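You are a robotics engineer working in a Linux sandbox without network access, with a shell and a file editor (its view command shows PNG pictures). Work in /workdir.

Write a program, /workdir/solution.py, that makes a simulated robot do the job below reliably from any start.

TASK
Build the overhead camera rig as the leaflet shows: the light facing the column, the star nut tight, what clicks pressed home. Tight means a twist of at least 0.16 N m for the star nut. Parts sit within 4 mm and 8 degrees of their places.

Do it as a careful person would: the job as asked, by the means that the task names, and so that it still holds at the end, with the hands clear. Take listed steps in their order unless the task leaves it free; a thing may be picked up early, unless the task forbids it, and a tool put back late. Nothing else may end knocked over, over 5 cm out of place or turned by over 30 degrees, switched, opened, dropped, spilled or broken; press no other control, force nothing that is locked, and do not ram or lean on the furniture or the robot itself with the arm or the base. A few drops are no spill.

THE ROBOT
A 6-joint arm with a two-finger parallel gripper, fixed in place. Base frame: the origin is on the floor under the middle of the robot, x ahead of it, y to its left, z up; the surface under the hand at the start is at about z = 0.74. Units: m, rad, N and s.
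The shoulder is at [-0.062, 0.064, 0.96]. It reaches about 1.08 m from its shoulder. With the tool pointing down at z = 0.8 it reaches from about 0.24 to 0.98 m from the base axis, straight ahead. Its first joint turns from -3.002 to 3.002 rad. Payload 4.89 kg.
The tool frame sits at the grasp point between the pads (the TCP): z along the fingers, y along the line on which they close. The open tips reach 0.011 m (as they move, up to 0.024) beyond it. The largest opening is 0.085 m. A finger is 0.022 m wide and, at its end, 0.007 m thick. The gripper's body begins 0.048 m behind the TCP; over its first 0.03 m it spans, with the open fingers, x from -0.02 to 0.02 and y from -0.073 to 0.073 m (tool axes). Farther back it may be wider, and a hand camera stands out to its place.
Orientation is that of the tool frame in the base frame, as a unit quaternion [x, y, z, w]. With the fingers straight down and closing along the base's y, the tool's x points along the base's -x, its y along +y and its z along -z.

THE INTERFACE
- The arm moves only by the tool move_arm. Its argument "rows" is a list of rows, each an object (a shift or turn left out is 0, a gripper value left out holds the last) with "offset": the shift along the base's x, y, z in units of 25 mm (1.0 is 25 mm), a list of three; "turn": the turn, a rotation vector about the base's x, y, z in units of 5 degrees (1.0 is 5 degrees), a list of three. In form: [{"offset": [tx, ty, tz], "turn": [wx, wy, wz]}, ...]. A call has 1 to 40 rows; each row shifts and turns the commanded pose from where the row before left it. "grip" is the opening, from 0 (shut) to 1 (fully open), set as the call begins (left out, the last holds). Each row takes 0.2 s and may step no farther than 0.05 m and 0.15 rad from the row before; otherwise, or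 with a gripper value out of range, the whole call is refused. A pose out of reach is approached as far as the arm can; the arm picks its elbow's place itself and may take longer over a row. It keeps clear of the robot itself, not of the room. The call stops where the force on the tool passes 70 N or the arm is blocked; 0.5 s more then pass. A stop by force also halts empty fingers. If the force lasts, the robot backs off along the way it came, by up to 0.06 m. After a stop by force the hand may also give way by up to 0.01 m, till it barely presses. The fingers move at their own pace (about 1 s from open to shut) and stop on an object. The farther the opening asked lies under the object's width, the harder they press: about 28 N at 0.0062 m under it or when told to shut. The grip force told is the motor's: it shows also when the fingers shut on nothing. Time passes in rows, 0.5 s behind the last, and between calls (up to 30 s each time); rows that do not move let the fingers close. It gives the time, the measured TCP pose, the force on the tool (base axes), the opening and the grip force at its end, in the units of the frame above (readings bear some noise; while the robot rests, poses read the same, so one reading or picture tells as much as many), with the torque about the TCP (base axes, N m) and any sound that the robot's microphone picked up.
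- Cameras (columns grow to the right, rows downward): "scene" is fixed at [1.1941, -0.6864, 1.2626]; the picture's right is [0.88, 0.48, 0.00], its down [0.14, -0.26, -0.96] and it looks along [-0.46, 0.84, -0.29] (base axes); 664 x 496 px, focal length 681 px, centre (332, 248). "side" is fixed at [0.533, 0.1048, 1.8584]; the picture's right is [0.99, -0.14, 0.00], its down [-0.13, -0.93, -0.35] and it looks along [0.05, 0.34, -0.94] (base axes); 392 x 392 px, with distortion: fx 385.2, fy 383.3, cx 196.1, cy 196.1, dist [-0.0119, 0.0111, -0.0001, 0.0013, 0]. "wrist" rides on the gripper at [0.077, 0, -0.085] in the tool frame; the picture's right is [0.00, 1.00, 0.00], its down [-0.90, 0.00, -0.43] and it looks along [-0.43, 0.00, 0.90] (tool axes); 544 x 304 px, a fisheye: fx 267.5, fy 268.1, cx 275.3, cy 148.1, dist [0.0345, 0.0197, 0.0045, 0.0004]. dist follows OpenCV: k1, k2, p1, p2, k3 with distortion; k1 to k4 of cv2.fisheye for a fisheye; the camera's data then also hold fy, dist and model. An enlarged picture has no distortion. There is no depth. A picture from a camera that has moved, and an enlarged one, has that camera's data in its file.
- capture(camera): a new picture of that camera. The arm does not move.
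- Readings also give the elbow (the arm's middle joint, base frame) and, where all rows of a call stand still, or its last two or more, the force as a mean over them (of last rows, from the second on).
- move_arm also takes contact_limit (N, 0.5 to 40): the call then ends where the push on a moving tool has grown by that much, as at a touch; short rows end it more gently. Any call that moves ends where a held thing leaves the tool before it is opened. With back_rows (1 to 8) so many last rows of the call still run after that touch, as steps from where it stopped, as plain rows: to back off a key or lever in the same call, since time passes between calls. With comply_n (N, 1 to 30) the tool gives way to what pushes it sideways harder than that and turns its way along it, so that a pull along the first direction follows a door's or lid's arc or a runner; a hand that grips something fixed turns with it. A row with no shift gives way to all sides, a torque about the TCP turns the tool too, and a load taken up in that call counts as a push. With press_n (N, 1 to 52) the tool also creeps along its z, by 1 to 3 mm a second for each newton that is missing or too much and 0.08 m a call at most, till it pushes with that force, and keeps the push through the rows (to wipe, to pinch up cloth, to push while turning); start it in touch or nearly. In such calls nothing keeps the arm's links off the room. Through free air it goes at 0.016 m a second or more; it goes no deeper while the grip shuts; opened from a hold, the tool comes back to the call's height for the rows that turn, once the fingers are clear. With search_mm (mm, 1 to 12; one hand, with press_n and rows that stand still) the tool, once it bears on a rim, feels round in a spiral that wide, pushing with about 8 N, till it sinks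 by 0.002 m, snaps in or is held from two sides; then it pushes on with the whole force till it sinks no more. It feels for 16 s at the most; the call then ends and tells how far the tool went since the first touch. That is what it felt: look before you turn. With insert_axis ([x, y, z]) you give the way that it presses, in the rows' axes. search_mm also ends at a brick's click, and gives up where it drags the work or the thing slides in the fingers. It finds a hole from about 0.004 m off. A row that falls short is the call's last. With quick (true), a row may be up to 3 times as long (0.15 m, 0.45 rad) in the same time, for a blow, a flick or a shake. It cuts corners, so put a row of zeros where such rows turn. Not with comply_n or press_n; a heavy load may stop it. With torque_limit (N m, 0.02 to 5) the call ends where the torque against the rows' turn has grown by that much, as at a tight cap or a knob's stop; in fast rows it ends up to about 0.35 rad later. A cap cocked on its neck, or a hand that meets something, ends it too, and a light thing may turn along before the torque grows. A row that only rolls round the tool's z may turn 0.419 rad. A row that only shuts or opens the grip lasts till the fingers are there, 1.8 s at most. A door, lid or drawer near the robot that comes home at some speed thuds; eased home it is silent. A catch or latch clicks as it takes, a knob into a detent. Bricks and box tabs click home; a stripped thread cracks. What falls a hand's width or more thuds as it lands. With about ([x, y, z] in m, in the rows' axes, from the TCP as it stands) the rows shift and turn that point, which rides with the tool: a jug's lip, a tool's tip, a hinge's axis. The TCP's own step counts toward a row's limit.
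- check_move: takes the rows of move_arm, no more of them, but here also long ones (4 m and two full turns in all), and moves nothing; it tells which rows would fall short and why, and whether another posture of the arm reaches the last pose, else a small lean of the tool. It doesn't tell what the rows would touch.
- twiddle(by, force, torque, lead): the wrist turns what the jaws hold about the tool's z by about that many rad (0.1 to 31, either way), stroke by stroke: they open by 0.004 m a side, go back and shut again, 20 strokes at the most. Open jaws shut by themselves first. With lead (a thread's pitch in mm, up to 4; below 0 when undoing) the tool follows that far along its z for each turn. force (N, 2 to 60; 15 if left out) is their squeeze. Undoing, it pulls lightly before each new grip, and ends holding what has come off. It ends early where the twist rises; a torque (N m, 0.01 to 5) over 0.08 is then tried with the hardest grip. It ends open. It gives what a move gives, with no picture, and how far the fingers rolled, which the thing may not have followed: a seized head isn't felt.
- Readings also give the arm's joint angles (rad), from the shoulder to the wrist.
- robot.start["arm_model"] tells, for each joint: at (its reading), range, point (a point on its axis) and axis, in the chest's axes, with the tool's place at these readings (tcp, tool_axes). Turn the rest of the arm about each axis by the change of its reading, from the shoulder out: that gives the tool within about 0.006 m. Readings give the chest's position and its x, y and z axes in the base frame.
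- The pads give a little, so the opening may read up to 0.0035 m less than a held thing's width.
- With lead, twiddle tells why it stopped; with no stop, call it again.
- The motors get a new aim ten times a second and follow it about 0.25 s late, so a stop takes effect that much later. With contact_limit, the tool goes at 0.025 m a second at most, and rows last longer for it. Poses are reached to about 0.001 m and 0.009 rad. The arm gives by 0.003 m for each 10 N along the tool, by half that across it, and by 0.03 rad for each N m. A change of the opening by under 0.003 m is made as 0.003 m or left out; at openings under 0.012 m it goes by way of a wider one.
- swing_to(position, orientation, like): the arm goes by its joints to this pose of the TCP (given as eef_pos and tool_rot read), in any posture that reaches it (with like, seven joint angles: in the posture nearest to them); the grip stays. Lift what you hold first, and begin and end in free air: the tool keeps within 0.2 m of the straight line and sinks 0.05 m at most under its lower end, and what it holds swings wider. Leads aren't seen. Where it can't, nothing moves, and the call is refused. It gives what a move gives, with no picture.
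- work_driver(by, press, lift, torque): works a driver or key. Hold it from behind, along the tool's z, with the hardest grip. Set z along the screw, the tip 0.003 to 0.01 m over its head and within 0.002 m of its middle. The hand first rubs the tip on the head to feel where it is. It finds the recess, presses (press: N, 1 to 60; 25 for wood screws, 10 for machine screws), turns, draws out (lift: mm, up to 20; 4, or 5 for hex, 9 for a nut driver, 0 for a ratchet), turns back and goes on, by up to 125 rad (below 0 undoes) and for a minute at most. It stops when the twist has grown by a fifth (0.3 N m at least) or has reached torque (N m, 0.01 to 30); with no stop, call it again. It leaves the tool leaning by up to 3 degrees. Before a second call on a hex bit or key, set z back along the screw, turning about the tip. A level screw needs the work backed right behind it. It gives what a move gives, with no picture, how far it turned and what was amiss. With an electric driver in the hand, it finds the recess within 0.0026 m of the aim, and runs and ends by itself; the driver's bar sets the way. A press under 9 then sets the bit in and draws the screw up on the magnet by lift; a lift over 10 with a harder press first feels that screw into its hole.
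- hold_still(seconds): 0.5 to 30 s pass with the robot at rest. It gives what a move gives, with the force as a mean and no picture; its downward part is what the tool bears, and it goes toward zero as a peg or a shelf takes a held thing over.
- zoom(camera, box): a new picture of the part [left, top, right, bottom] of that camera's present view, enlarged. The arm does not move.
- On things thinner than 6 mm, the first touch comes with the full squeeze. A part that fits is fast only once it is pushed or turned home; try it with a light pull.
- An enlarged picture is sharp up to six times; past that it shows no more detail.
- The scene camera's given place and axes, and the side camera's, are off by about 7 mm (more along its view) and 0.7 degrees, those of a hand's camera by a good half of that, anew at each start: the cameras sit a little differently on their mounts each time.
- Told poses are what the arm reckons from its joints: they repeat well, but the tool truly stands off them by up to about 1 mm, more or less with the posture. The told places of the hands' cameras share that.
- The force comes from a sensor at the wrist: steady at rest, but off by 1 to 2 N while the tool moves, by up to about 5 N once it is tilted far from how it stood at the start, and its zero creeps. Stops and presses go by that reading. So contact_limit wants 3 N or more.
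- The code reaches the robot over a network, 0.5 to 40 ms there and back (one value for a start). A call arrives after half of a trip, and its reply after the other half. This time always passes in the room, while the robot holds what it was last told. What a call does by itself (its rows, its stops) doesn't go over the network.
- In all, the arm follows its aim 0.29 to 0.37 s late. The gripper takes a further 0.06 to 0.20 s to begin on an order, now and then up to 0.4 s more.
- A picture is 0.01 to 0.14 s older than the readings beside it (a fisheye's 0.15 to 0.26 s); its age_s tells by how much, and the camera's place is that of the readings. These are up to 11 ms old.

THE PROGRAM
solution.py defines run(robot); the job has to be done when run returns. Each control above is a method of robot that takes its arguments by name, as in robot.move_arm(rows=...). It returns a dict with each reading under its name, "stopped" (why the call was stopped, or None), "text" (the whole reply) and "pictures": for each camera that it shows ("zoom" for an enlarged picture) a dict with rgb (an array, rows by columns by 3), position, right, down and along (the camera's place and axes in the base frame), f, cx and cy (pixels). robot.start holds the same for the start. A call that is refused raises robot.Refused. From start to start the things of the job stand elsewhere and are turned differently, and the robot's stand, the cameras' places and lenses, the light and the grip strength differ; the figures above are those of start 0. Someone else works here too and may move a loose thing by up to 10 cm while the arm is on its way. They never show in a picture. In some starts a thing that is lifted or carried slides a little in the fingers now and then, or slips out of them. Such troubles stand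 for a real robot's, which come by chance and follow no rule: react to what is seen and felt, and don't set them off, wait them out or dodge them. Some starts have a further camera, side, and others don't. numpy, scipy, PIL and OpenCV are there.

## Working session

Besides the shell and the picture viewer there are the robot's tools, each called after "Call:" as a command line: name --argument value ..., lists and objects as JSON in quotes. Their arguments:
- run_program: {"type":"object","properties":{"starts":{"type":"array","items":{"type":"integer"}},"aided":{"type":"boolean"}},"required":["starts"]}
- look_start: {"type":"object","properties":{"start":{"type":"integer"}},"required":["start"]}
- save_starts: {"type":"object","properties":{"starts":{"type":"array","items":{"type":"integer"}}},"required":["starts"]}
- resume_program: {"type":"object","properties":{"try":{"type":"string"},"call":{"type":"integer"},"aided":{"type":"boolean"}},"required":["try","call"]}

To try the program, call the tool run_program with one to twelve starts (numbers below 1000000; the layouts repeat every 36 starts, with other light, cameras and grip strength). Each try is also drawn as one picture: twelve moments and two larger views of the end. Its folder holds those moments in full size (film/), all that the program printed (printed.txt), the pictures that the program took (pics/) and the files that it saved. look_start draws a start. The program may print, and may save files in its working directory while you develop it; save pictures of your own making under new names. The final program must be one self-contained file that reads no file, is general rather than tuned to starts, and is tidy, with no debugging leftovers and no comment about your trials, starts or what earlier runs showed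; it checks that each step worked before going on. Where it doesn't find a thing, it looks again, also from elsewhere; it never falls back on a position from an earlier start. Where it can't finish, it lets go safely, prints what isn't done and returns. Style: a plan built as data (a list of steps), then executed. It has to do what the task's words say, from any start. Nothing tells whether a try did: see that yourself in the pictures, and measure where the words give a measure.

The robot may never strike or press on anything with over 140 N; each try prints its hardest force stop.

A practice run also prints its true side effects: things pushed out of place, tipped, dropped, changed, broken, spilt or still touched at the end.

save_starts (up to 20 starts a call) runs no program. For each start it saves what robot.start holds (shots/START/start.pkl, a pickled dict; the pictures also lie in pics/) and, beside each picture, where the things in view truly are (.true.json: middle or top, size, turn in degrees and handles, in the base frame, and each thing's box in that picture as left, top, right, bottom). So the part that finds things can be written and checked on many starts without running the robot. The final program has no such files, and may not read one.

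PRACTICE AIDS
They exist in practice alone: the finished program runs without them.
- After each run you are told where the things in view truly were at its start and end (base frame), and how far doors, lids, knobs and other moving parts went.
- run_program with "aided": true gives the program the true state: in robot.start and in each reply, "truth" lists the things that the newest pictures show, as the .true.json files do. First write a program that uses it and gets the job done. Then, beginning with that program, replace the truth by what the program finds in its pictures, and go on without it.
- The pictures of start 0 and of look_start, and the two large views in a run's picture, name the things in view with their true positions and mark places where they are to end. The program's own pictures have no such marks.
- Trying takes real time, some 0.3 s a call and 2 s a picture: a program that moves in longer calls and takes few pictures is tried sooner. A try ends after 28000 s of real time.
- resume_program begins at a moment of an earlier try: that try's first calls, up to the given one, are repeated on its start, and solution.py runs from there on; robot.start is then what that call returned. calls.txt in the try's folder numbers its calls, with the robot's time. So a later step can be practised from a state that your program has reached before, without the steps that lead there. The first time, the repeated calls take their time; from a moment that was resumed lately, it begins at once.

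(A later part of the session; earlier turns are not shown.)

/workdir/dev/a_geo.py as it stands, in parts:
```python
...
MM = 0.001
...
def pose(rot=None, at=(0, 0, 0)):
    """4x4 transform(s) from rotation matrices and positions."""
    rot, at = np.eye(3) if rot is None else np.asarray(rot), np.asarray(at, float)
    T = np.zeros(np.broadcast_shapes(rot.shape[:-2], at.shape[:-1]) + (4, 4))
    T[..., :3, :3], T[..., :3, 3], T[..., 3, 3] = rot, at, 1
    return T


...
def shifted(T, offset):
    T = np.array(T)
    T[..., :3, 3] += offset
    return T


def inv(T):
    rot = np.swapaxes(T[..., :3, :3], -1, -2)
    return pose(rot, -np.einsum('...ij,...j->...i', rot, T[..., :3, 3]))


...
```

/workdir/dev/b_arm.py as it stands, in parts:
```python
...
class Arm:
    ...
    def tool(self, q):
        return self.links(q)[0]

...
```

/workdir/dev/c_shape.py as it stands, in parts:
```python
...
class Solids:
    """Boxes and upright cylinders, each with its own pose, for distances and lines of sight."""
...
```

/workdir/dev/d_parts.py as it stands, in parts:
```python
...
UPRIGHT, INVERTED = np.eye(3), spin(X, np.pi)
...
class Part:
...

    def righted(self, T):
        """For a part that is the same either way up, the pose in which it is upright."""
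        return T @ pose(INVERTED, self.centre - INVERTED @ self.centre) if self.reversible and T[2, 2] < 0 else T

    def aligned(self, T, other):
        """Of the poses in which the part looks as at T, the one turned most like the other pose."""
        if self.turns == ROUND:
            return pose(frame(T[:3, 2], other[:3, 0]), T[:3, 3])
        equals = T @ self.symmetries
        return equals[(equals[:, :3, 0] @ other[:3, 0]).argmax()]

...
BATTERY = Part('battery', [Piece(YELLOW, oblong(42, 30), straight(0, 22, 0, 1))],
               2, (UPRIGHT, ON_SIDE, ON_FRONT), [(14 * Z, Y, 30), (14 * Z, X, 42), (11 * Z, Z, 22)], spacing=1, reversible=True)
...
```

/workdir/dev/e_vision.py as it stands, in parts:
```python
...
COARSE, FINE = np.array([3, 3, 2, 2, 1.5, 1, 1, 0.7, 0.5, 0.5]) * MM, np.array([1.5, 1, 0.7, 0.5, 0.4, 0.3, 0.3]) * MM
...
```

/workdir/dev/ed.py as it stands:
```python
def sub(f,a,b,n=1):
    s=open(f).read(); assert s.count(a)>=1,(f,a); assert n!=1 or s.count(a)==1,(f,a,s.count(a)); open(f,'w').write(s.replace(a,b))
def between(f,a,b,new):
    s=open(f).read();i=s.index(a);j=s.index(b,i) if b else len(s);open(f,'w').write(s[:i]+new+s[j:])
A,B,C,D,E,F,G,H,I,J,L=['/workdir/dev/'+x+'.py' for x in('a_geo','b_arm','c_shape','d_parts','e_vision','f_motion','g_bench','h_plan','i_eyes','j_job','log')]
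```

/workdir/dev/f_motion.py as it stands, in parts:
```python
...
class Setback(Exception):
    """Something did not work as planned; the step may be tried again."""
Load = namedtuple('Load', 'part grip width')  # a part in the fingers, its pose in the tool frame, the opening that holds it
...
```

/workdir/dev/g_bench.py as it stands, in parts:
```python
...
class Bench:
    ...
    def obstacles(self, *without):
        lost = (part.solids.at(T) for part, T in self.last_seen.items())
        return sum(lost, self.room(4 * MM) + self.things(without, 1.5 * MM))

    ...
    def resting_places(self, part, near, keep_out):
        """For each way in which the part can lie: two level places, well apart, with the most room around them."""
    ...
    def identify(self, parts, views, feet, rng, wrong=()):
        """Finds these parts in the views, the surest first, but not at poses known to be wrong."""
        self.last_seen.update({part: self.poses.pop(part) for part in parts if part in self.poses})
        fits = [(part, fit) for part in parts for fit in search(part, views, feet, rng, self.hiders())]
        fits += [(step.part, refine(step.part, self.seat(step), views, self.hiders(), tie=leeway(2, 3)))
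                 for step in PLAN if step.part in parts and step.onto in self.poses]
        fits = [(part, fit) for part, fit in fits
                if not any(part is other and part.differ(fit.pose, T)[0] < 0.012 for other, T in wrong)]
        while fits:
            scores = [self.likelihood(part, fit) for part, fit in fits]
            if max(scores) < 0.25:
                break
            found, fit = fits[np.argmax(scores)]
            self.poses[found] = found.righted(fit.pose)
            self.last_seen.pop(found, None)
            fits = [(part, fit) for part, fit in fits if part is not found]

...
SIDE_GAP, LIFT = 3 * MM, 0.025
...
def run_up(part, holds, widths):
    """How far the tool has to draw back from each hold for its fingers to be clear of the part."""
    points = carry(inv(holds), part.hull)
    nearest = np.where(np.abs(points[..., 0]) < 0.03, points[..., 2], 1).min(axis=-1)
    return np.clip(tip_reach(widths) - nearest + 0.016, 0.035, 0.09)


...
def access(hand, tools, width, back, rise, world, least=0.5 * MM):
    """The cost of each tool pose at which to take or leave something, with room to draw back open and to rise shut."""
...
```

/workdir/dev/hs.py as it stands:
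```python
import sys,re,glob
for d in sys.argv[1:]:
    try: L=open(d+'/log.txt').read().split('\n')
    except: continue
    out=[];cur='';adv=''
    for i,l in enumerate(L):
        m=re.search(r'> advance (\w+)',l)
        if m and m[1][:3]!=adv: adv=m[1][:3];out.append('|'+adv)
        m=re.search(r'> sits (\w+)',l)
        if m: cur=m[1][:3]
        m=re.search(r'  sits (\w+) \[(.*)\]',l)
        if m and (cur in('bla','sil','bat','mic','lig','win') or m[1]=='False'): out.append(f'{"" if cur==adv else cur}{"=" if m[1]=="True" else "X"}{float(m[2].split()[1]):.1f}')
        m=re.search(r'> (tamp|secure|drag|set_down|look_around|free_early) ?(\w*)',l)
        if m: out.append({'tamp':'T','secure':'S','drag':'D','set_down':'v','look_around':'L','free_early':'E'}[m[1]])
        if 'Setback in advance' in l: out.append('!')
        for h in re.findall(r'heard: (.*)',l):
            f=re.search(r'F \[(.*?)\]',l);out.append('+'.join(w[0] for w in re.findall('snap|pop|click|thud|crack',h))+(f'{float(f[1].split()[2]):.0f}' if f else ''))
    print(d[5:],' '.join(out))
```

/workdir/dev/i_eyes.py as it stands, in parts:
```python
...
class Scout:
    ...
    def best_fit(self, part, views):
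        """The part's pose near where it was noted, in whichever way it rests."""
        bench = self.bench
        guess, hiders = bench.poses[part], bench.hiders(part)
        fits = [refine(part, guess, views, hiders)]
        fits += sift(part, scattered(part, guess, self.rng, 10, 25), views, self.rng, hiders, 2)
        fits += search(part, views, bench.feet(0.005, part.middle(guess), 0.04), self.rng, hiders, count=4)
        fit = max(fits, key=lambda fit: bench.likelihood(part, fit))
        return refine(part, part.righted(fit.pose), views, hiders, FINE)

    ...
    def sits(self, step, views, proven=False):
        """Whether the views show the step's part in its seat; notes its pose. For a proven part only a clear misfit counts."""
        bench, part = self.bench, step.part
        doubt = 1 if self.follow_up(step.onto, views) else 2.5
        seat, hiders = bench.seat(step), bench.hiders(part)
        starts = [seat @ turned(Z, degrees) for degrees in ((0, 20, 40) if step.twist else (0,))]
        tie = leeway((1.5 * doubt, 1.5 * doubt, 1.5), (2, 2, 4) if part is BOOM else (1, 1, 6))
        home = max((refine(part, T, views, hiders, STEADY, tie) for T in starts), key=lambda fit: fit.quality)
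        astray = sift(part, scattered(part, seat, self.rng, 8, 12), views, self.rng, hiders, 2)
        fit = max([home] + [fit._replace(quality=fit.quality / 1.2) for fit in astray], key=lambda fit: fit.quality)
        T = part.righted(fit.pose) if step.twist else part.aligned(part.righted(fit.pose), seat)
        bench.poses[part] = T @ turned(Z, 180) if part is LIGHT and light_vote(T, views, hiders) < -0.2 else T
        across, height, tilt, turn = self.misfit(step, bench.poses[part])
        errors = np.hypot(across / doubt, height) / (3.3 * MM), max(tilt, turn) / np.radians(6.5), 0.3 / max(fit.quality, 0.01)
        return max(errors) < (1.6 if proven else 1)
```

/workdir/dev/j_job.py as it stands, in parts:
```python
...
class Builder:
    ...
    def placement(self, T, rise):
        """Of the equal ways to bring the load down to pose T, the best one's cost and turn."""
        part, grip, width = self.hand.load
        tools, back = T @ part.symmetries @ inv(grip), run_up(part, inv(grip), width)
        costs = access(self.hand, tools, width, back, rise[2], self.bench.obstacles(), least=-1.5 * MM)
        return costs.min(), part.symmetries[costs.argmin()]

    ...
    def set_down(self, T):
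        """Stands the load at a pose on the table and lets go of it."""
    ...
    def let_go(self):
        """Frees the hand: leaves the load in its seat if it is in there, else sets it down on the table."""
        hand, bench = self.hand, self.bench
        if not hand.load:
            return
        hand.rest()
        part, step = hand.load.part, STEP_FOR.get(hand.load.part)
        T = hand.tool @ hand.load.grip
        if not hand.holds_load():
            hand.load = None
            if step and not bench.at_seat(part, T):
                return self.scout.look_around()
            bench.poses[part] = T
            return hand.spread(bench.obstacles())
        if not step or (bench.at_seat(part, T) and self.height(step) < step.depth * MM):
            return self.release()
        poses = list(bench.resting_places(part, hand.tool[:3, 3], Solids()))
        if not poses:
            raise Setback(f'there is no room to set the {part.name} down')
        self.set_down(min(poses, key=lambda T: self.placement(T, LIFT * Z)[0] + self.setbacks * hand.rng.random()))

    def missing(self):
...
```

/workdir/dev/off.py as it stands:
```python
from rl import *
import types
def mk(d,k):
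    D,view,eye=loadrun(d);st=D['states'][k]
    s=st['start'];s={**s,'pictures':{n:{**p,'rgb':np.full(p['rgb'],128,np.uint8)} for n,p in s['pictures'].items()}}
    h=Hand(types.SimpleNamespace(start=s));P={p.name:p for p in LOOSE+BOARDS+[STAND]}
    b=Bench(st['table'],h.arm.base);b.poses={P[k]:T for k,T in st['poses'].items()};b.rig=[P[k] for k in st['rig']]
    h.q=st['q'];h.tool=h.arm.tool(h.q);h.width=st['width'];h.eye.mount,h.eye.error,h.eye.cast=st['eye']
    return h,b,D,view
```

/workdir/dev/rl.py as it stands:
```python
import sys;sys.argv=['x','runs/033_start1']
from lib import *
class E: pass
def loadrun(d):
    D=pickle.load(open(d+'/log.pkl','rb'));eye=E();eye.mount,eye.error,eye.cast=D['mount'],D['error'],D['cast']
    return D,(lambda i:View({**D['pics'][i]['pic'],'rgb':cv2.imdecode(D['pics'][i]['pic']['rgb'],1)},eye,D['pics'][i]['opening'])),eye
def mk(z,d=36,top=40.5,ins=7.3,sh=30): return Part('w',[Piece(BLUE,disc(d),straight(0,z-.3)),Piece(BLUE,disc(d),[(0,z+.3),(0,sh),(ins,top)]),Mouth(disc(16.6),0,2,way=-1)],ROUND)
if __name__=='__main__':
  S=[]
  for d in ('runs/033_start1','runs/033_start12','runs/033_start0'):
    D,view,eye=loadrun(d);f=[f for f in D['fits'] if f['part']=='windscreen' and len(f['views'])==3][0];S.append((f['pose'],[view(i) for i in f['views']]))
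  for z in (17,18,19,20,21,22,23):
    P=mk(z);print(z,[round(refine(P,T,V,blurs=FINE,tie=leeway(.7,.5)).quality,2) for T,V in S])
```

```bash
cd /workdir; cat dev/log.py; cat > /tmp/t.py <<'E'
import sys; sys.path.insert(0,'/workdir/dev')
from off import *
h,b,D,view=mk('runs/038_start44',14)
st=D['states'][14]
print(st.keys()); print(st['load'])
E
cd /workdir; python3 /tmp/t.py
```

```text
_sw=[0];_LOG=[];_PICS=[];_FITS=[];_T=[0];_TRUTH={}
def _say(*a): _LOG.append(f'{_T[0]:6.1f} '+' '.join(str(x) for x in a))
np.set_printoptions(precision=2,suppress=True,linewidth=200)
_fu=Scout.follow_up
def _follow(self,base,views):
    g=self.bench.poses[base];_quiet[0]+=1
    try: r=_fu(self,base,views)
    finally: _quiet[0]-=1
    T=self.bench.poses[base];f=refine(base,T,views,self.bench.hiders(base),FINE[-1:],leeway(.01,.01))
    _say('   follow',base.name,r,(base.middle(T)-base.middle(g))/MM);return r
Scout.follow_up=_follow
class _Rb:
    def __init__(s,r): s.r=r;s.Refused=r.Refused;s.start=r.start;s.n=0
    def __getattr__(s,k):
        def f(**a):
            try: r=getattr(s.r,k)(**a)
            except s.r.Refused as e: _say('   REFUSED',k,str(e)[:200],_B[0].hand.q,np.delete(a.get('like',[0]*7),2));raise
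            s.n+=1;_T[0]=r.get('time_s',_T[0])
            for t in r.get('truth') or []: _TRUTH[t['name']]=t
            extra=[l for l in r.get('text','').split('\n') if l.split(':')[0] not in('time_s','eef_pos','tool_rot','wrist_force','mean force','ft_torque','width','gripper_force','joint angles','elbow','chest position','chest axes','stopped') and not l.startswith(('joints allow','hardest press')) and not l.startswith('stopped in')]
            if k=='zoom' and 'heard' in r['text']: _say('   zoom heard')
            extra=[l for l in extra if not l.startswith('stops so far')]
            if k not in('zoom','capture') and (extra or r['stopped'] or (k not in('swing_to','hold_still') and not _sw[0])):
                _say(f'   #{s.n}',k,{x:(np.round(v,3).tolist() if x!='rows' else len(v)) for x,v in a.items() if x not in('like','orientation','position','insert_axis')},np.array(r['eef_pos'])*1000,'F',np.array(r['wrist_force']),'M',r['ft_torque'],'w',r['width'],r['gripper_force'],(r['stopped'] or '').split('; the comm')[0],' | '.join(extra)[:300])
            return r
        return f
_view_init=View.__init__
def _vi(self,picture,eye,opening):
    _view_init(self,picture,eye,opening);self.id=len(_PICS)
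    _PICS.append(dict(pic={**picture,'rgb':cv2.imencode('.png',picture['rgb'])[1]},opening=opening,t=_T[0],truth=dict(_TRUTH)))
View.__init__=_vi
_refine=refine;_quiet=[0]
def refine(part,guess,views,hiders=Solids(),*a,**k):
    f=_refine(part,guess,views,hiders,*a,**k)
    if not _quiet[0]:
        d=f.pose@inv(guess)
        _say('  fit',len(_FITS),part.name,[v.id for v in views],f'q={f.quality:.2f} n={f.shown:.0f} moved',(part.middle(f.pose)-part.middle(guess))/MM,np.degrees(rotvec(d[:3,:3])),'at',part.middle(f.pose)/MM,f'tilt {np.degrees(angle_between(f.pose[:3,2],Z)):.1f}')
        _FITS.append(dict(part=part.name,guess=guess,pose=f.pose,views=[v.id for v in views],q=f.quality,hiders=(hiders.poses,hiders.halves,hiders.rounds),error=views[0].eye.error))
    return f
def _hush(fn):
    def g(*a,**k):
        _quiet[0]+=1
        try: return fn(*a,**k)
        finally: _quiet[0]-=1
    return g
search=_hush(search);sift=_hush(sift);calibrate=_hush(calibrate)
def _trace(cls,name):
    fn=getattr(cls,name)
    def g(self,*a,**k):
        x=a[0] if a else None;x=getattr(x,'part',x)
        _say('>',name,getattr(x,'name',''),f'#{_R[0].n}')
        try: r=fn(self,*a,**k)
        except Setback as e: _say('! Setback in',name,e);raise
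        if name in('sits','measure_seat'): _say('  ',name,r,*([np.array(self.misfit(a[0],self.bench.poses[a[0].part]))*(1e3,1e3,57.3,57.3)] if name=='sits' else []))
        elif name=='identify': _say('   poses',{p.name[:4]:(p.middle(T)/MM).round().astype(int).tolist() for p,T in self.poses.items()})
        elif name in('lower','press'): _say('   height',round(self.height(a[0])/MM,1),self.hand.clicks,self.hand.pops)
        return r
    setattr(cls,name,g)
for _n in 'free_early drag leave take set_down line_up lower press tamp secure screw set_aside clear_for advance review'.split(): _trace(Builder,_n)
for _n in 'explore look_around locate measure_stand measure_seat sits'.split(): _trace(Scout,_n)
_pt=plan_transfer
def plan_transfer(hand,bench,part,*a,**k):
    r=_pt(hand,bench,part,*a,**k)
    _say('   transfer',part.name,round(r.cost,2),'w',r.width,'z',r.hold[:3,2],'at',r.hold[:3,3]/MM,'stop',None if r.stopover is None else ((inv(bench.table)@r.stopover)[:3,3]/MM,r.stopover[2,:3]));return r
_ps=plan_shift
def plan_shift(hand,bench,u):
    r=_ps(hand,bench,u)
    if r: d=inv(bench.table)@r.way[-1];e=inv(bench.table)@bench.poses[STAND];_say('   shift',e[:2,3]/MM,np.degrees(np.arctan2(e[1,0],e[0,0])).round(),'->',d[:2,3]/MM,np.degrees(np.arctan2(d[1,0],d[0,0])).round(),[p.name for p in r.blockers])
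    return r
_lv=light_vote
def light_vote(*a): r=_lv(*a);_say('   light vote',round(r,2));return r
_cl=Scout.check_load
def _check(self,*a):
    g=self.hand.load.grip;_quiet[0]+=1
    try: v=_cl(self,*a)
    finally: _quiet[0]-=1
    h=self.hand;refine(h.load.part,h.tool@h.load.grip,[v],self.bench.hiders(),FINE[-1:],leeway(.01,.01))
    _say('   load',round(h.pull,1),'N moved',(h.load.part.middle(h.load.grip)-h.load.part.middle(g))/MM,np.degrees(rotvec(h.load.grip[:3,:3]@g[:3,:3].T)));return v
Scout.check_load=_check
_trace(Bench,'identify')
_swing=Hand.swing
def _sg(self,q):
    _sw[0]=1
    try: r=_swing(self,q)
    finally: _sw[0]=0
    if not r: _say('   SHORT',self.q,q)
    return r
Hand.swing=_sg
_run=run;_R=[];_B=[]
_binit=Builder.__init__
def _bi(self,robot): _B.append(self);_binit(self,robot)
Builder.__init__=_bi
_STATES=[];_STATE=None
_PARTS={p.name:p for p in LOOSE+BOARDS+[STAND]}
_pr=Builder.proceed
def _proceed(b):
    h=b.hand;st=b.__dict__.get('_restore',1) and _STATE
    if st:
        b._restore=0;P=_PARTS;b.bench.table=st['table'];b.bench.poses={P[k]:T for k,T in st['poses'].items()};b.bench.rig=[P[k] for k in st['rig']];b.fast={P[k] for k in st['fast']}
        b.planned_for=st['planned'];h.load=st['load'] and Load(P[st['load'][0]],*st['load'][1:]);h.clicks,h.pops=st['clicks'];h.eye.mount,h.eye.error,h.eye.cast=st['eye'];h.rest();h.idle=st['idle'];h.rng.bit_generator.state=st['rng'];_R[0].n=st['call']+1
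    _STATES.append(dict(call=_R[0].n,t=_T[0],table=b.bench.table,poses={p.name:T for p,T in b.bench.poses.items()},rig=[p.name for p in b.bench.rig],fast=[p.name for p in b.fast],planned=b.planned_for,
        load=h.load and (h.load.part.name,*h.load[1:]),clicks=(h.clicks,h.pops),eye=(h.eye.mount,h.eye.error,h.eye.cast),idle=h.idle,rng=h.rng.bit_generator.state,q=h.q,width=h.width,
        start={**_R[0].start,'pictures':{k:{**p,'rgb':p['rgb'].shape} for k,p in _R[0].start['pictures'].items()}}))
    _say('= state',len(_STATES)-1,'call',_R[0].n)
    try: return _pr(b)
    except Setback: raise
    except Exception:
        import traceback;print(traceback.format_exc()[-700:]);_say('! CRASH',traceback.format_exc());raise
Builder.proceed=_proceed
def run(robot):
    import traceback
    _R.append(_Rb(robot))
    if _STATE:
        s=_STATE['start'];_R[0].start={**s,'pictures':{k:{**p,'rgb':np.full(p['rgb'],128,np.uint8)} for k,p in s['pictures'].items()}}
    try: _run(_R[0])
    except SystemExit: pass
    except Exception: print(traceback.format_exc()[-900:])
    finally:
        b=_B[0];open('log.txt','w').write('\n'.join(_LOG)+'\n')
        pickle.dump(dict(states=_STATES,pics=_PICS,fits=_FITS,mount=b.hand.eye.mount,error=b.hand.eye.error,cast=b.hand.eye.cast,table=b.bench.table,poses={p.name:T for p,T in b.bench.poses.items()},start={k:v for k,v in _R[0].start.items() if k!='pictures'}),open('log.pkl','wb'))
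        print('cpu',round(time.process_time()))
dict_keys(['call', 't', 'table', 'poses', 'rig', 'fast', 'planned', 'load', 'clicks', 'eye', 'idle', 'rng', 'q', 'width', 'start'])
('battery', array([[ 0.02,  0.  , -1.  ,  0.02],
       [ 0.01, -1.  , -0.  , -0.  ],
       [-1.  , -0.01, -0.02,  0.  ],
       [ 0.  ,  0.  ,  0.  ,  1.  ]]), 0.03)
```

```bash
cd /workdir; cat dev/ln.sh; wc -l runs/038_start50/log.txt; python3 dev/hs.py runs/038_start50 runs/038_start44
```

```text
#!/bin/bash
# ln.sh run_dir from_line to_line
sed -n "$2,$3p" $1/log.txt | sed 's/|* *hardest press.*//' | grep -v "'rows': 1, 'grip'\|> measure_seat\|measure_seat True\|> sits" | grep -v "\(swing_to\|hold_still\|move_arm {'rows': [0-9]*\(, 'contact_limit': \(8\|15\|6\)\)\?}\).* w [0-9.]* [0-9.]* *$" | sed "s/move_arm //; s/  */ /g; s/\[ /[/g; s/ \]/]/g; s/'//g; s/rows: //; s/stopped in row \([0-9]*\): the \(force\|torque\).*was asked/STOP\1/; s/stopped in row \([0-9]*\): the torque grew by the amount asked/TSTOP\1/; s/contact_limit/cl/; s/\.0* / /g; s/, /,/g; s/ M \[[^]]*\]//" | cut -c1-${W:-200}
964 runs/038_start50/log.txt
038_start50 |bla ! L s21 =1.0 |sil s19 =0.3 |boo |sta t-0 ! L L D L L D ! D L L D ! L L v v p-0 s-0 p-0 s-0 p-0 S s17 |cou |cam ! |bat s21 =-0.0 |mic s11 =0.7 |win T s4 =-0.2 |lig v s12 =0.4 bat=0.7 win=0.0
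038_start44 |bla E v E v s15 =1.1 |sil s16 =0.0 |boo |sta p0 s0 p-1 S s14 |cou |cam |bat v v v v v v ! v ! v v v v v v v v v v v v v v v
```

```bash
cd /workdir; grep -n "= state" runs/038_start44/log.txt | sed -n 10,17p; cat > /tmp/t.py <<'E'
import sys; sys.path.insert(0,'/workdir/dev')
from off import *
np.set_printoptions(precision=3,suppress=True,linewidth=200)
h,b,D,view=mk('runs/038_start44',14)
st=D['states'][14]
part=BATTERY; grip,width=st['load'][1:]
h.load=Load(part,grip,width)
print(grip*1000, h.tool)
poses=list(b.resting_places(part,h.tool[:3,3],Solids()))
print(len(poses))
back=run_up(part,inv(grip),width);print(back)
for T in poses:
    tools=T@part.symmetries@inv(grip)
    c=access(h,tools,width,back,LIFT,b.obstacles(),least=-1.5*MM)
    print(T[2,:3],tools[:,2,2],c)
E
python3 /tmp/t.py
```

```text
458:1012.2 = state 9 call 500
488:1077.6 = state 10 call 534
523:1150.9 = state 11 call 575
556:1220.2 = state 12 call 614
589:1286.2 = state 13 call 651
616:1338.0 = state 14 call 679
619:1339.4 = state 15 call 680
622:1341.1 = state 16 call 681
[[  22.946    3.905 -999.729   19.814]
 [   9.029 -999.952   -3.699   -0.363]
 [-999.696   -8.941  -22.981    0.661]
 [   0.       0.       0.    1000.   ]] [[ 0.703  0.711 -0.019  0.218]
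 [ 0.71  -0.704 -0.028  0.643]
 [-0.033  0.006 -0.999  0.803]
 [ 0.     0.     0.     1.   ]]
40
0.06026816951752387
[-0.  0.  1.] [-0.023 -0.023] [inf inf]
[-0.  0.  1.] [-0.023 -0.023] [inf inf]
[-0.  0.  1.] [-0.023 -0.023] [inf inf]
[-0.  0.  1.] [-0.023 -0.023] [inf inf]
[-0.  0.  1.] [-0.023 -0.023] [inf inf]
[-0.  0.  1.] [-0.023 -0.023] [inf inf]
[0. 0. 1.] [-0.023 -0.023] [inf inf]
[0. 0. 1.] [-0.023 -0.023] [inf inf]
[-0.  1.  0.] [-0.009  0.009] [inf inf]
[-0.  1.  0.] [-0.009  0.009] [inf inf]
[-0.  1. -0.] [-0.009  0.009] [inf inf]
[-0.  1. -0.] [-0.009  0.009] [inf inf]
[-0.  1. -0.] [-0.009  0.009] [inf inf]
[-0.  1. -0.] [-0.009  0.009] [inf inf]
[ 0.  1. -0.] [-0.009  0.009] [inf inf]
[ 0.  1. -0.] [-0.009  0.009] [inf inf]
[0. 1. 0.] [-0.009  0.009] [inf inf]
[0. 1. 0.] [-0.009  0.009] [inf inf]
[0. 1. 0.] [-0.009  0.009] [inf inf]
[0. 1. 0.] [-0.009  0.009] [inf inf]
[0. 1. 0.] [-0.009  0.009] [inf inf]
[0. 1. 0.] [-0.009  0.009] [inf inf]
[-0.  1.  0.] [-0.009  0.009] [inf inf]
[-0.  1.  0.] [-0.009  0.009] [inf inf]
[1. 0. 0.] [-1.  1.] [inf inf]
[1. 0. 0.] [-1.  1.] [inf inf]
[1. 0. 0.] [-1.  1.] [inf inf]
[1. 0. 0.] [-1.  1.] [inf inf]
[1. 0. 0.] [-1.  1.] [inf inf]
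[1. 0. 0.] [-1.  1.] [inf inf]
[ 1.  0. -0.] [-1.  1.] [inf inf]
[ 1.  0. -0.] [-1.  1.] [inf inf]
[ 1.  0. -0.] [-1.  1.] [inf inf]
[ 1.  0. -0.] [-1.  1.] [inf inf]
[ 1. -0. -0.] [-1.  1.] [inf inf]
[ 1. -0. -0.] [-1.  1.] [inf inf]
[ 1. -0.  0.] [-1.  1.] [inf inf]
[ 1. -0.  0.] [-1.  1.] [inf inf]
[ 1. -0.  0.] [-1.  1.] [inf inf]
[ 1. -0.  0.] [-1.  1.] [inf inf]
```

```bash
cd /workdir; W=230 dev/ln.sh runs/038_start44 420 622
```

```text
 935.3 > set_down #457
 944.5 fit 86 battery [82] q=0.83 n=84 moved [0 0 -0.] [0 -0 0.] at [221.32 646.52 793.38] tilt 90.2
 944.5 load 2.4 N moved [1.34 1.16 -0.35] [-0.35 0.06 -0.25]
 949.9 #464 {15,cl: 3} [218.9 647.7 781.] F [-0.3 -1.2 -0.1] w 0.03 30 STOP12 
 952.9 = state 8 call 466
 952.9 > advance battery #466
 965.5 follow boom True [-0.47 0.5 0.36]
 965.5 fit 87 camera [83,84] q=0.50 n=337 moved [0 -0 0.] [0 0 0.] at [413.97 443.21 939.95] tilt 0.1
 965.5 follow camera True [-0.16 1.18 -0.18]
 965.5 > locate battery #474
 977.8 fit 88 battery [85,86] q=0.84 n=294 moved [-0.32 -0.62 -0.42] [0.44 0.02 0.17] at [219.37 645.1 768.45] tilt 90.6
 977.8 fit 89 battery [85,86] q=0.76 n=281 moved [0.09 0.73 -0.17] [-0.18 0.09 -0.45] at [219.46 645.83 768.28] tilt 89.6
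 977.8 transfer battery 5.56 w 0.03 z [-1 0 -0.] at [8.32 0 14.] stop (array([-315.,-203.,29.]),array([1.,0.,0.]))
 977.8 > take battery #481
 988.1 fit 90 battery [85,86,87] q=0.78 n=459 moved [-0.16 0.2 0.01] [0.1 -0.07 -0.19] at [219.3 646.03 768.29] tilt 89.5
 988.1 fit 91 battery [87] q=0.78 n=178 moved [0.02 0.1 0.18] [0.02 -0.1 -0.03] at [219.31 646.13 768.47] tilt 89.5
 996.5 fit 92 battery [88] q=0.64 n=79 moved [0 -0 -0.] [0 0 0.] at [219.36 645.05 792.8] tilt 89.1
 996.5 load 0.5 N moved [-0.99 0.07 0.68] [0.23 0.37 -0.17]
 996.5 > set_down #492
1003.4 fit 93 battery [89] q=0.82 n=77 moved [0 -0 0.] [0 0 -0.] at [220.5 644.69 794.44] tilt 90.3
1003.4 load 0.7 N moved [-0.79 0 -0.27] [-0.03 -0.17 0.01]
1009.2 #498 {15,cl: 3} [216.8 642.8 776.5] F [0.2 0.3 0.7] w 0.03 30 STOP13 
1012.2 = state 9 call 500
1012.2 > advance battery #500
1027.3 follow boom True [0.55 -0.26 -0.03]
1027.3 fit 94 camera [90,91] q=0.39 n=390 moved [0 -0 0.] [0 0 0.] at [414.01 442.38 940.2] tilt 0.2
1027.3 follow camera True [0.04 -0.82 0.25]
1027.3 > locate battery #508
1038.9 fit 95 battery [92,93] q=0.83 n=216 moved [-0.44 -0.75 0.32] [0.54 -0.15 0.49] at [219.59 645.23 768.23] tilt 90.4
1038.9 fit 96 battery [92,93] q=0.77 n=240 moved [-0.03 -0.05 -0.13] [0.06 0.06 -0.07] at [220.05 645.57 767.98] tilt 89.9
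1038.9 transfer battery 5.7 w 0.03 z [-0.97 0 -0.26] at [12.86 0 17.45] stop (array([-315.,-203.,29.]),array([1.,0.,0.]))
1038.9 > take battery #515
1051.2 fit 97 battery [92,93,94] q=0.77 n=391 moved [-0.25 -0.09 0.64] [0.02 -0.07 0.09] at [219.8 645.49 768.61] tilt 89.8
1051.2 fit 98 battery [94] q=0.70 n=115 moved [-0.01 -0.03 1.26] [0.82 -0.72 0.12] at [219.79 645.46 769.87] tilt 88.7
1059.4 fit 99 battery [95] q=0.77 n=79 moved [-0 0 0.] [0 0 0.] at [218.68 644.79 795.9] tilt 88.8
1059.4 load 0.7 N moved [1.54 0.31 -1.96] [0.33 -0.98 -0.57]
1059.4 > set_down #525
1069.5 fit 100 battery [96] q=0.69 n=81 moved [0 -0 -0.] [-0 0 0.] at [219.99 645.42 792.43] tilt 90.3
1069.5 load -0.7 N moved [0.45 0.44 2.02] [0.03 0.36 -0.2]
1074.8 #532 {15,cl: 3} [213.6 638.4 781.9] F [-0.1 0.9 1.6] w 0.03 29.6 STOP12 
1077.6 = state 10 call 534
1077.6 > advance battery #534
1091.3 follow boom True [0.18 -0.02 -0.3]
1091.3 fit 101 camera [97,98] q=0.43 n=390 moved [-0 -0 -0.] [0 -0 0.] at [413.98 442.65 940.15] tilt 0.4
1091.3 follow camera True [-0.04 0.26 -0.05]
1091.3 > locate battery #542
1104.1 fit 102 battery [99,100] q=0.81 n=168 moved [-0.29 -0.23 -0.12] [0.29 -0.45 -0.02] at [219.93 644.34 769.04] tilt 90.4
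1104.1 fit 103 battery [99,100] q=0.72 n=312 moved [0.5 0.46 -0.32] [-0.25 -0.03 -0.41] at [220.43 644.8 768.72] tilt 89.7
1104.1 transfer battery 5.58 w 0.03 z [-1 0 -0.] at [8.32 0 14.] stop (array([-315.,-203.,29.]),array([1.,0.,0.]))
1104.1 > take battery #549
1118 fit 104 battery [99,100,101] q=0.76 n=490 moved [0.11 -0.22 -0.18] [0.03 0.18 -0.01] at [220.54 644.58 768.55] tilt 89.8
1118 fit 105 battery [101] q=0.77 n=179 moved [0.08 0.08 0.23] [-0.05 0.16 -0.] at [220.62 644.66 768.78] tilt 90.0
1126.5 fit 106 battery [102] q=0.68 n=73 moved [0 0 0.] [0 0 0.] at [221.34 645.54 796.27] tilt 90.5
1126.5 load 0.7 N moved [1.46 -0.05 -2.52] [0.25 -0.7 -0.28]
1126.5 > set_down #560
1134.9 fit 107 battery [103] q=0.74 n=47 moved [-0 0 -0.] [-0 0 -0.] at [211.63 637.99 781.98] tilt 79.3
1134.9 load -6.9 N moved [11.86 0.38 14.65] [0.03 10.97 0.21]
1139.7 fit 108 battery [104] q=0.76 n=110 moved [0 -0 -0.] [0 0 0.] at [231.55 655.38 784.15] tilt 102.7
1139.7 load 0.1 N moved [-12.75 -1.41 11.95] [-0.18 -12.87 -0.34]
1143.1 fit 109 battery [105] q=0.76 n=110 moved [0 -0 0.] [0 0 -0.] at [219.92 645.37 794.32] tilt 90.1
1143.1 load 0.8 N moved [0.16 -0.07 -0.4] [-0.11 -0 0.08]
1148.3 #573 {15,cl: 3} [219.7 644.9 802.3] F [-0.1 0.3 0.7] w 0.03 29.8 STOP10 
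1150.9 = state 11 call 575
1150.9 > advance battery #575
1168.2 follow boom True [0 0.44 0.52]
1168.2 fit 110 camera [106,107] q=0.47 n=368 moved [0 0 0.] [-0 0 0.] at [414.11 442.94 940.25] tilt 0.0
1168.2 follow camera True [0.13 0.29 0.1]
1168.2 > locate battery #584
1177.8 fit 111 battery [108,109] q=0.83 n=277 moved [0.38 -0.33 -1.89] [0.53 -0.63 -0.43] at [220.8 644.61 768.93] tilt 90.8
1177.8 fit 112 battery [108,109] q=0.75 n=293 moved [0.06 -0.09 -0.22] [0.09 -0.07 -0.04] at [221.36 644.94 768.24] tilt 89.8
1177.8 transfer battery 5.7 w 0.03 z [-0.97 0 0.26] at [12.86 0 10.55] stop (array([-315.,-203.,29.]),array([1.,0.,0.]))
1177.8 > take battery #590
1188.1 fit 113 battery [108,109,110] q=0.79 n=499 moved [-0.33 0.46 0.26] [-0.13 0.01 0.1] at [221.03 645.41 768.5] tilt 89.9
1188.1 fit 114 battery [110] q=0.78 n=153 moved [0.1 0.09 0.67] [-0.15 0.06 0.12] at [221.13 645.5 769.16] tilt 90.0
1196.4 fit 115 battery [111] q=0.76 n=72 moved [-0 -0 -0.] [0 -0 -0.] at [219.94 644.28 791.66] tilt 89.3
1196.4 load 0.9 N moved [-2.03 -0.01 1.77] [-0.05 0.57 0.11]
1196.4 > set_down #601
1206.5 fit 116 battery [112] q=0.67 n=109 moved [-0 0 -0.] [-0 -0 0.] at [222.07 649.83 768.62] tilt 88.9
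1206.5 load -9.1 N moved [-11.67 0.84 28.26] [0.22 1.59 -0.71]
1211.5 fit 117 battery [113] q=0.67 n=115 moved [-0 0 0.] [0 0 0.] at [219.48 646.14 793.88] tilt 90.1
1211.5 load 1.7 N moved [-0.2 0.55 0.29] [-0.42 -0.37 -0.6]
1217.6 #612 {15,cl: 3} [215.5 640.1 813.4] F [0.8 -0.8 -0.3] w 0.03 30.1 STOP14 
1220.2 = state 12 call 614
1220.2 > advance battery #614
1234.9 follow boom True [-0.03 -0.21 -0.26]
1234.9 fit 118 camera [114,115] q=0.49 n=404 moved [0 -0 0.] [0 0 0.] at [414.12 442.53 940.06] tilt 0.1
1234.9 follow camera True [0.01 -0.4 -0.19]
1234.9 > locate battery #622
1245.4 fit 119 battery [116,117] q=0.82 n=247 moved [0.06 -0.5 0.43] [0.68 0.29 1.47] at [219.84 644.4 768.49] tilt 90.3
1245.4 fit 120 battery [116,117] q=0.76 n=317 moved [0.05 0 0.08] [0.06 -0 0.08] at [220.19 644.56 768.58] tilt 89.6
1245.4 transfer battery 5.7 w 0.03 z [-0.97 0 -0.26] at [12.86 0 17.45] stop (array([-315.,-203.,29.]),array([1.,0.,0.]))
1245.4 > take battery #628
1255.3 fit 121 battery [116,117,118] q=0.77 n=434 moved [-0.1 -0.09 0.37] [0.05 -0.14 0.06] at [220.09 644.47 768.95] tilt 89.5
1255.3 fit 122 battery [118] q=0.74 n=116 moved [0.22 0.11 0.77] [0.94 -1.16 0.12] at [220.31 644.58 769.72] tilt 88.0
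1263.6 fit 123 battery [119] q=0.78 n=78 moved [-0 0 0.] [-0 0 0.] at [219.69 644.1 796.05] tilt 88.8
1263.6 load 0.8 N moved [1.3 0.04 -1.73] [0.13 -0.65 -0.14]
1263.6 > set_down #639
1273.8 fit 124 battery [120] q=0.70 n=87 moved [0 -0 -0.] [0 0 0.] at [220.34 645.89 781.98] tilt 90.6
1273.8 load -0.6 N moved [-2.73 0.37 11.45] [0.29 0.87 -0.07]
1277 fit 125 battery [121] q=0.73 n=88 moved [0 0 -0.] [-0 -0 -0.] at [219.41 644.5 793.75] tilt 90.5
1277 load -0.5 N moved [-0.52 -0.04 0.69] [-0.21 0.15 0.25]
1283.4 #649 {15,cl: 3} [215.3 641.3 788.1] F [-0.2 0.9 1.5] w 0.03 30.1 STOP15 
1286.2 ! Setback in advance the battery gets no nearer to its place
1286.2 = state 13 call 651
1286.2 > advance battery #651
1300 follow boom True [-0.13 -0.29 -0.23]
1300 fit 126 camera [122,123] q=0.43 n=387 moved [-0 -0 -0.] [0 -0 0.] at [413.84 442.54 940.08] tilt 0.3
1300 follow camera True [-0.28 0.01 0.02]
1300 > locate battery #659
1312.8 fit 127 battery [124,125] q=0.81 n=169 moved [0.6 0.78 3.98] [0.1 -0.01 0.34] at [220.8 646.38 768.81] tilt 90.4
1312.8 fit 128 battery [124,125] q=0.72 n=313 moved [0.51 0.46 -0.29] [-0.24 -0.02 -0.39] at [221.31 646.84 768.52] tilt 89.7
1312.8 transfer battery 5.82 w 0.03 z [-1 0 -0.] at [8.32 0 14.] stop (array([-315.,-203.,29.]),array([1.,0.,0.]))
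1312.8 > take battery #666
1321.1 fit 129 battery [124,125,126] q=0.74 n=444 moved [-0.3 -0.27 0.49] [0.15 -0.02 0.05] at [221.01 646.56 769.01] tilt 89.6
1321.1 fit 130 battery [126] q=0.75 n=130 moved [-0.01 -0.01 0.5] [0.89 -0.8 0.05] at [221 646.56 769.51] tilt 88.4
1329.5 fit 131 battery [127] q=0.83 n=72 moved [0 -0 -0.] [-0 0 0.] at [221.66 647.07 793.59] tilt 91.1
1329.5 load 0.5 N moved [-1.02 -0.04 1.13] [-0.03 1.51 -0.1]
1329.5 > set_down #676
1338 fit 132 battery [128] q=0.64 n=72 moved [0 0 0.] [0 0 0.] at [223.91 649.73 801.89] tilt 86.8
1338 load 0.2 N moved [6.27 0.05 -8.47] [0.26 -3.05 -0.1]
1338 ! Setback in set_down the battery cannot be put there as it is held
1338 ! Setback in advance the battery cannot be put there as it is held
1338 = state 14 call 679
1339.4 > set_down #680
1339.4 ! Setback in set_down the battery cannot be put there as it is held
1339.4 = state 15 call 680
1341.1 > set_down #681
1341.1 ! Setback in set_down the battery cannot be put there as it is held
1341.1 = state 16 call 681
```

```bash
cd /workdir/dev; python3 - <<'E'
from ed import *
sub(D,'''    def righted(self, T):
        """For a part that is the same either way up, the pose in which it is upright."""
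        return T @ pose(INVERTED, self.centre - INVERTED @ self.centre) if self.reversible and T[2, 2] < 0 else T
''','''    def righted(self, T, noted):
        """For a part that looks the same either way up, the pose in which it is upright or lies the way it was noted."""
        flip = self.reversible and T[:3, 2] @ (Z + noted[:3, 2]) < 0
        return T @ pose(INVERTED, self.centre - INVERTED @ self.centre) if flip else T
''')
sub(G,'''            self.poses[found] = found.righted(fit.pose)
            self.last_seen.pop(found, None)
''','''            self.poses[found] = found.righted(fit.pose, self.last_seen.pop(found, pose()))
''')
sub(I,"part.righted(fit.pose), views, hiders, FINE)","part.righted(fit.pose, guess), views, hiders, FINE)")
sub(I,"        T = part.righted(fit.pose) if step.twist else part.aligned(part.righted(fit.pose), seat)\n","        T = fit.pose if step.twist else part.aligned(part.righted(fit.pose, seat), seat)\n")
sub(J,'''        self.set_down(min(poses, key=lambda T: self.placement(T, LIFT * Z)[0] + self.setbacks * hand.rng.random()))
''','''        for spare in (0, 6 * MM, 12 * MM, 18 * MM):  # the finger tips may reach the table before a part that has slid inward
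            costs = [self.placement(shifted(T, spare * Z), LIFT * Z)[0] + self.setbacks * hand.rng.random() for T in poses]
            if min(costs, default=np.inf) < np.inf:
                return self.set_down(shifted(poses[np.argmin(costs)], spare * Z))
        raise Setback(f'there is no way to set the {part.name} down')
''')
sub(J,'''        if not poses:
            raise Setback(f'there is no room to set the {part.name} down')
''','')
E
grep -n "righted" *.py; cd ..; grep -n "= state" runs/038_start50/log.txt | head -40
```

```text
d_parts.py:108:    def righted(self, T, noted):
g_bench.py:110:            self.poses[found] = found.righted(fit.pose, self.last_seen.pop(found, pose()))
i_eyes.py:108:        return refine(part, part.righted(fit.pose, guess), views, hiders, FINE)
i_eyes.py:231:        T = fit.pose if step.twist else part.aligned(part.righted(fit.pose, seat), seat)
1:   0.0 = state 0 call 0
12:  61.8 = state 1 call 37
51: 171.9 = state 2 call 76
105: 323.9 = state 3 call 152
153: 401.0 = state 4 call 201
197: 478.1 = state 5 call 246
221: 527.1 = state 6 call 275
263: 711.5 = state 7 call 355
305: 900.6 = state 8 call 436
328: 992.7 = state 9 call 472
376:1230.2 = state 10 call 573
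402:1342.3 = state 11 call 622
413:1386.5 = state 12 call 648
458:1554.4 = state 13 call 716
489:1664.5 = state 14 call 765
625:1935.7 = state 15 call 900
666:2010.9 = state 16 call 945
680:2048.7 = state 17 call 963
722:2153.6 = state 18 call 1015
771:2231.3 = state 19 call 1065
816:2325.3 = state 20 call 1115
866:2418.7 = state 21 call 1173
895:2480.5 = state 22 call 1209
944:2571.2 = state 23 call 1260
963:2587.9 = state 24 call 1269
```

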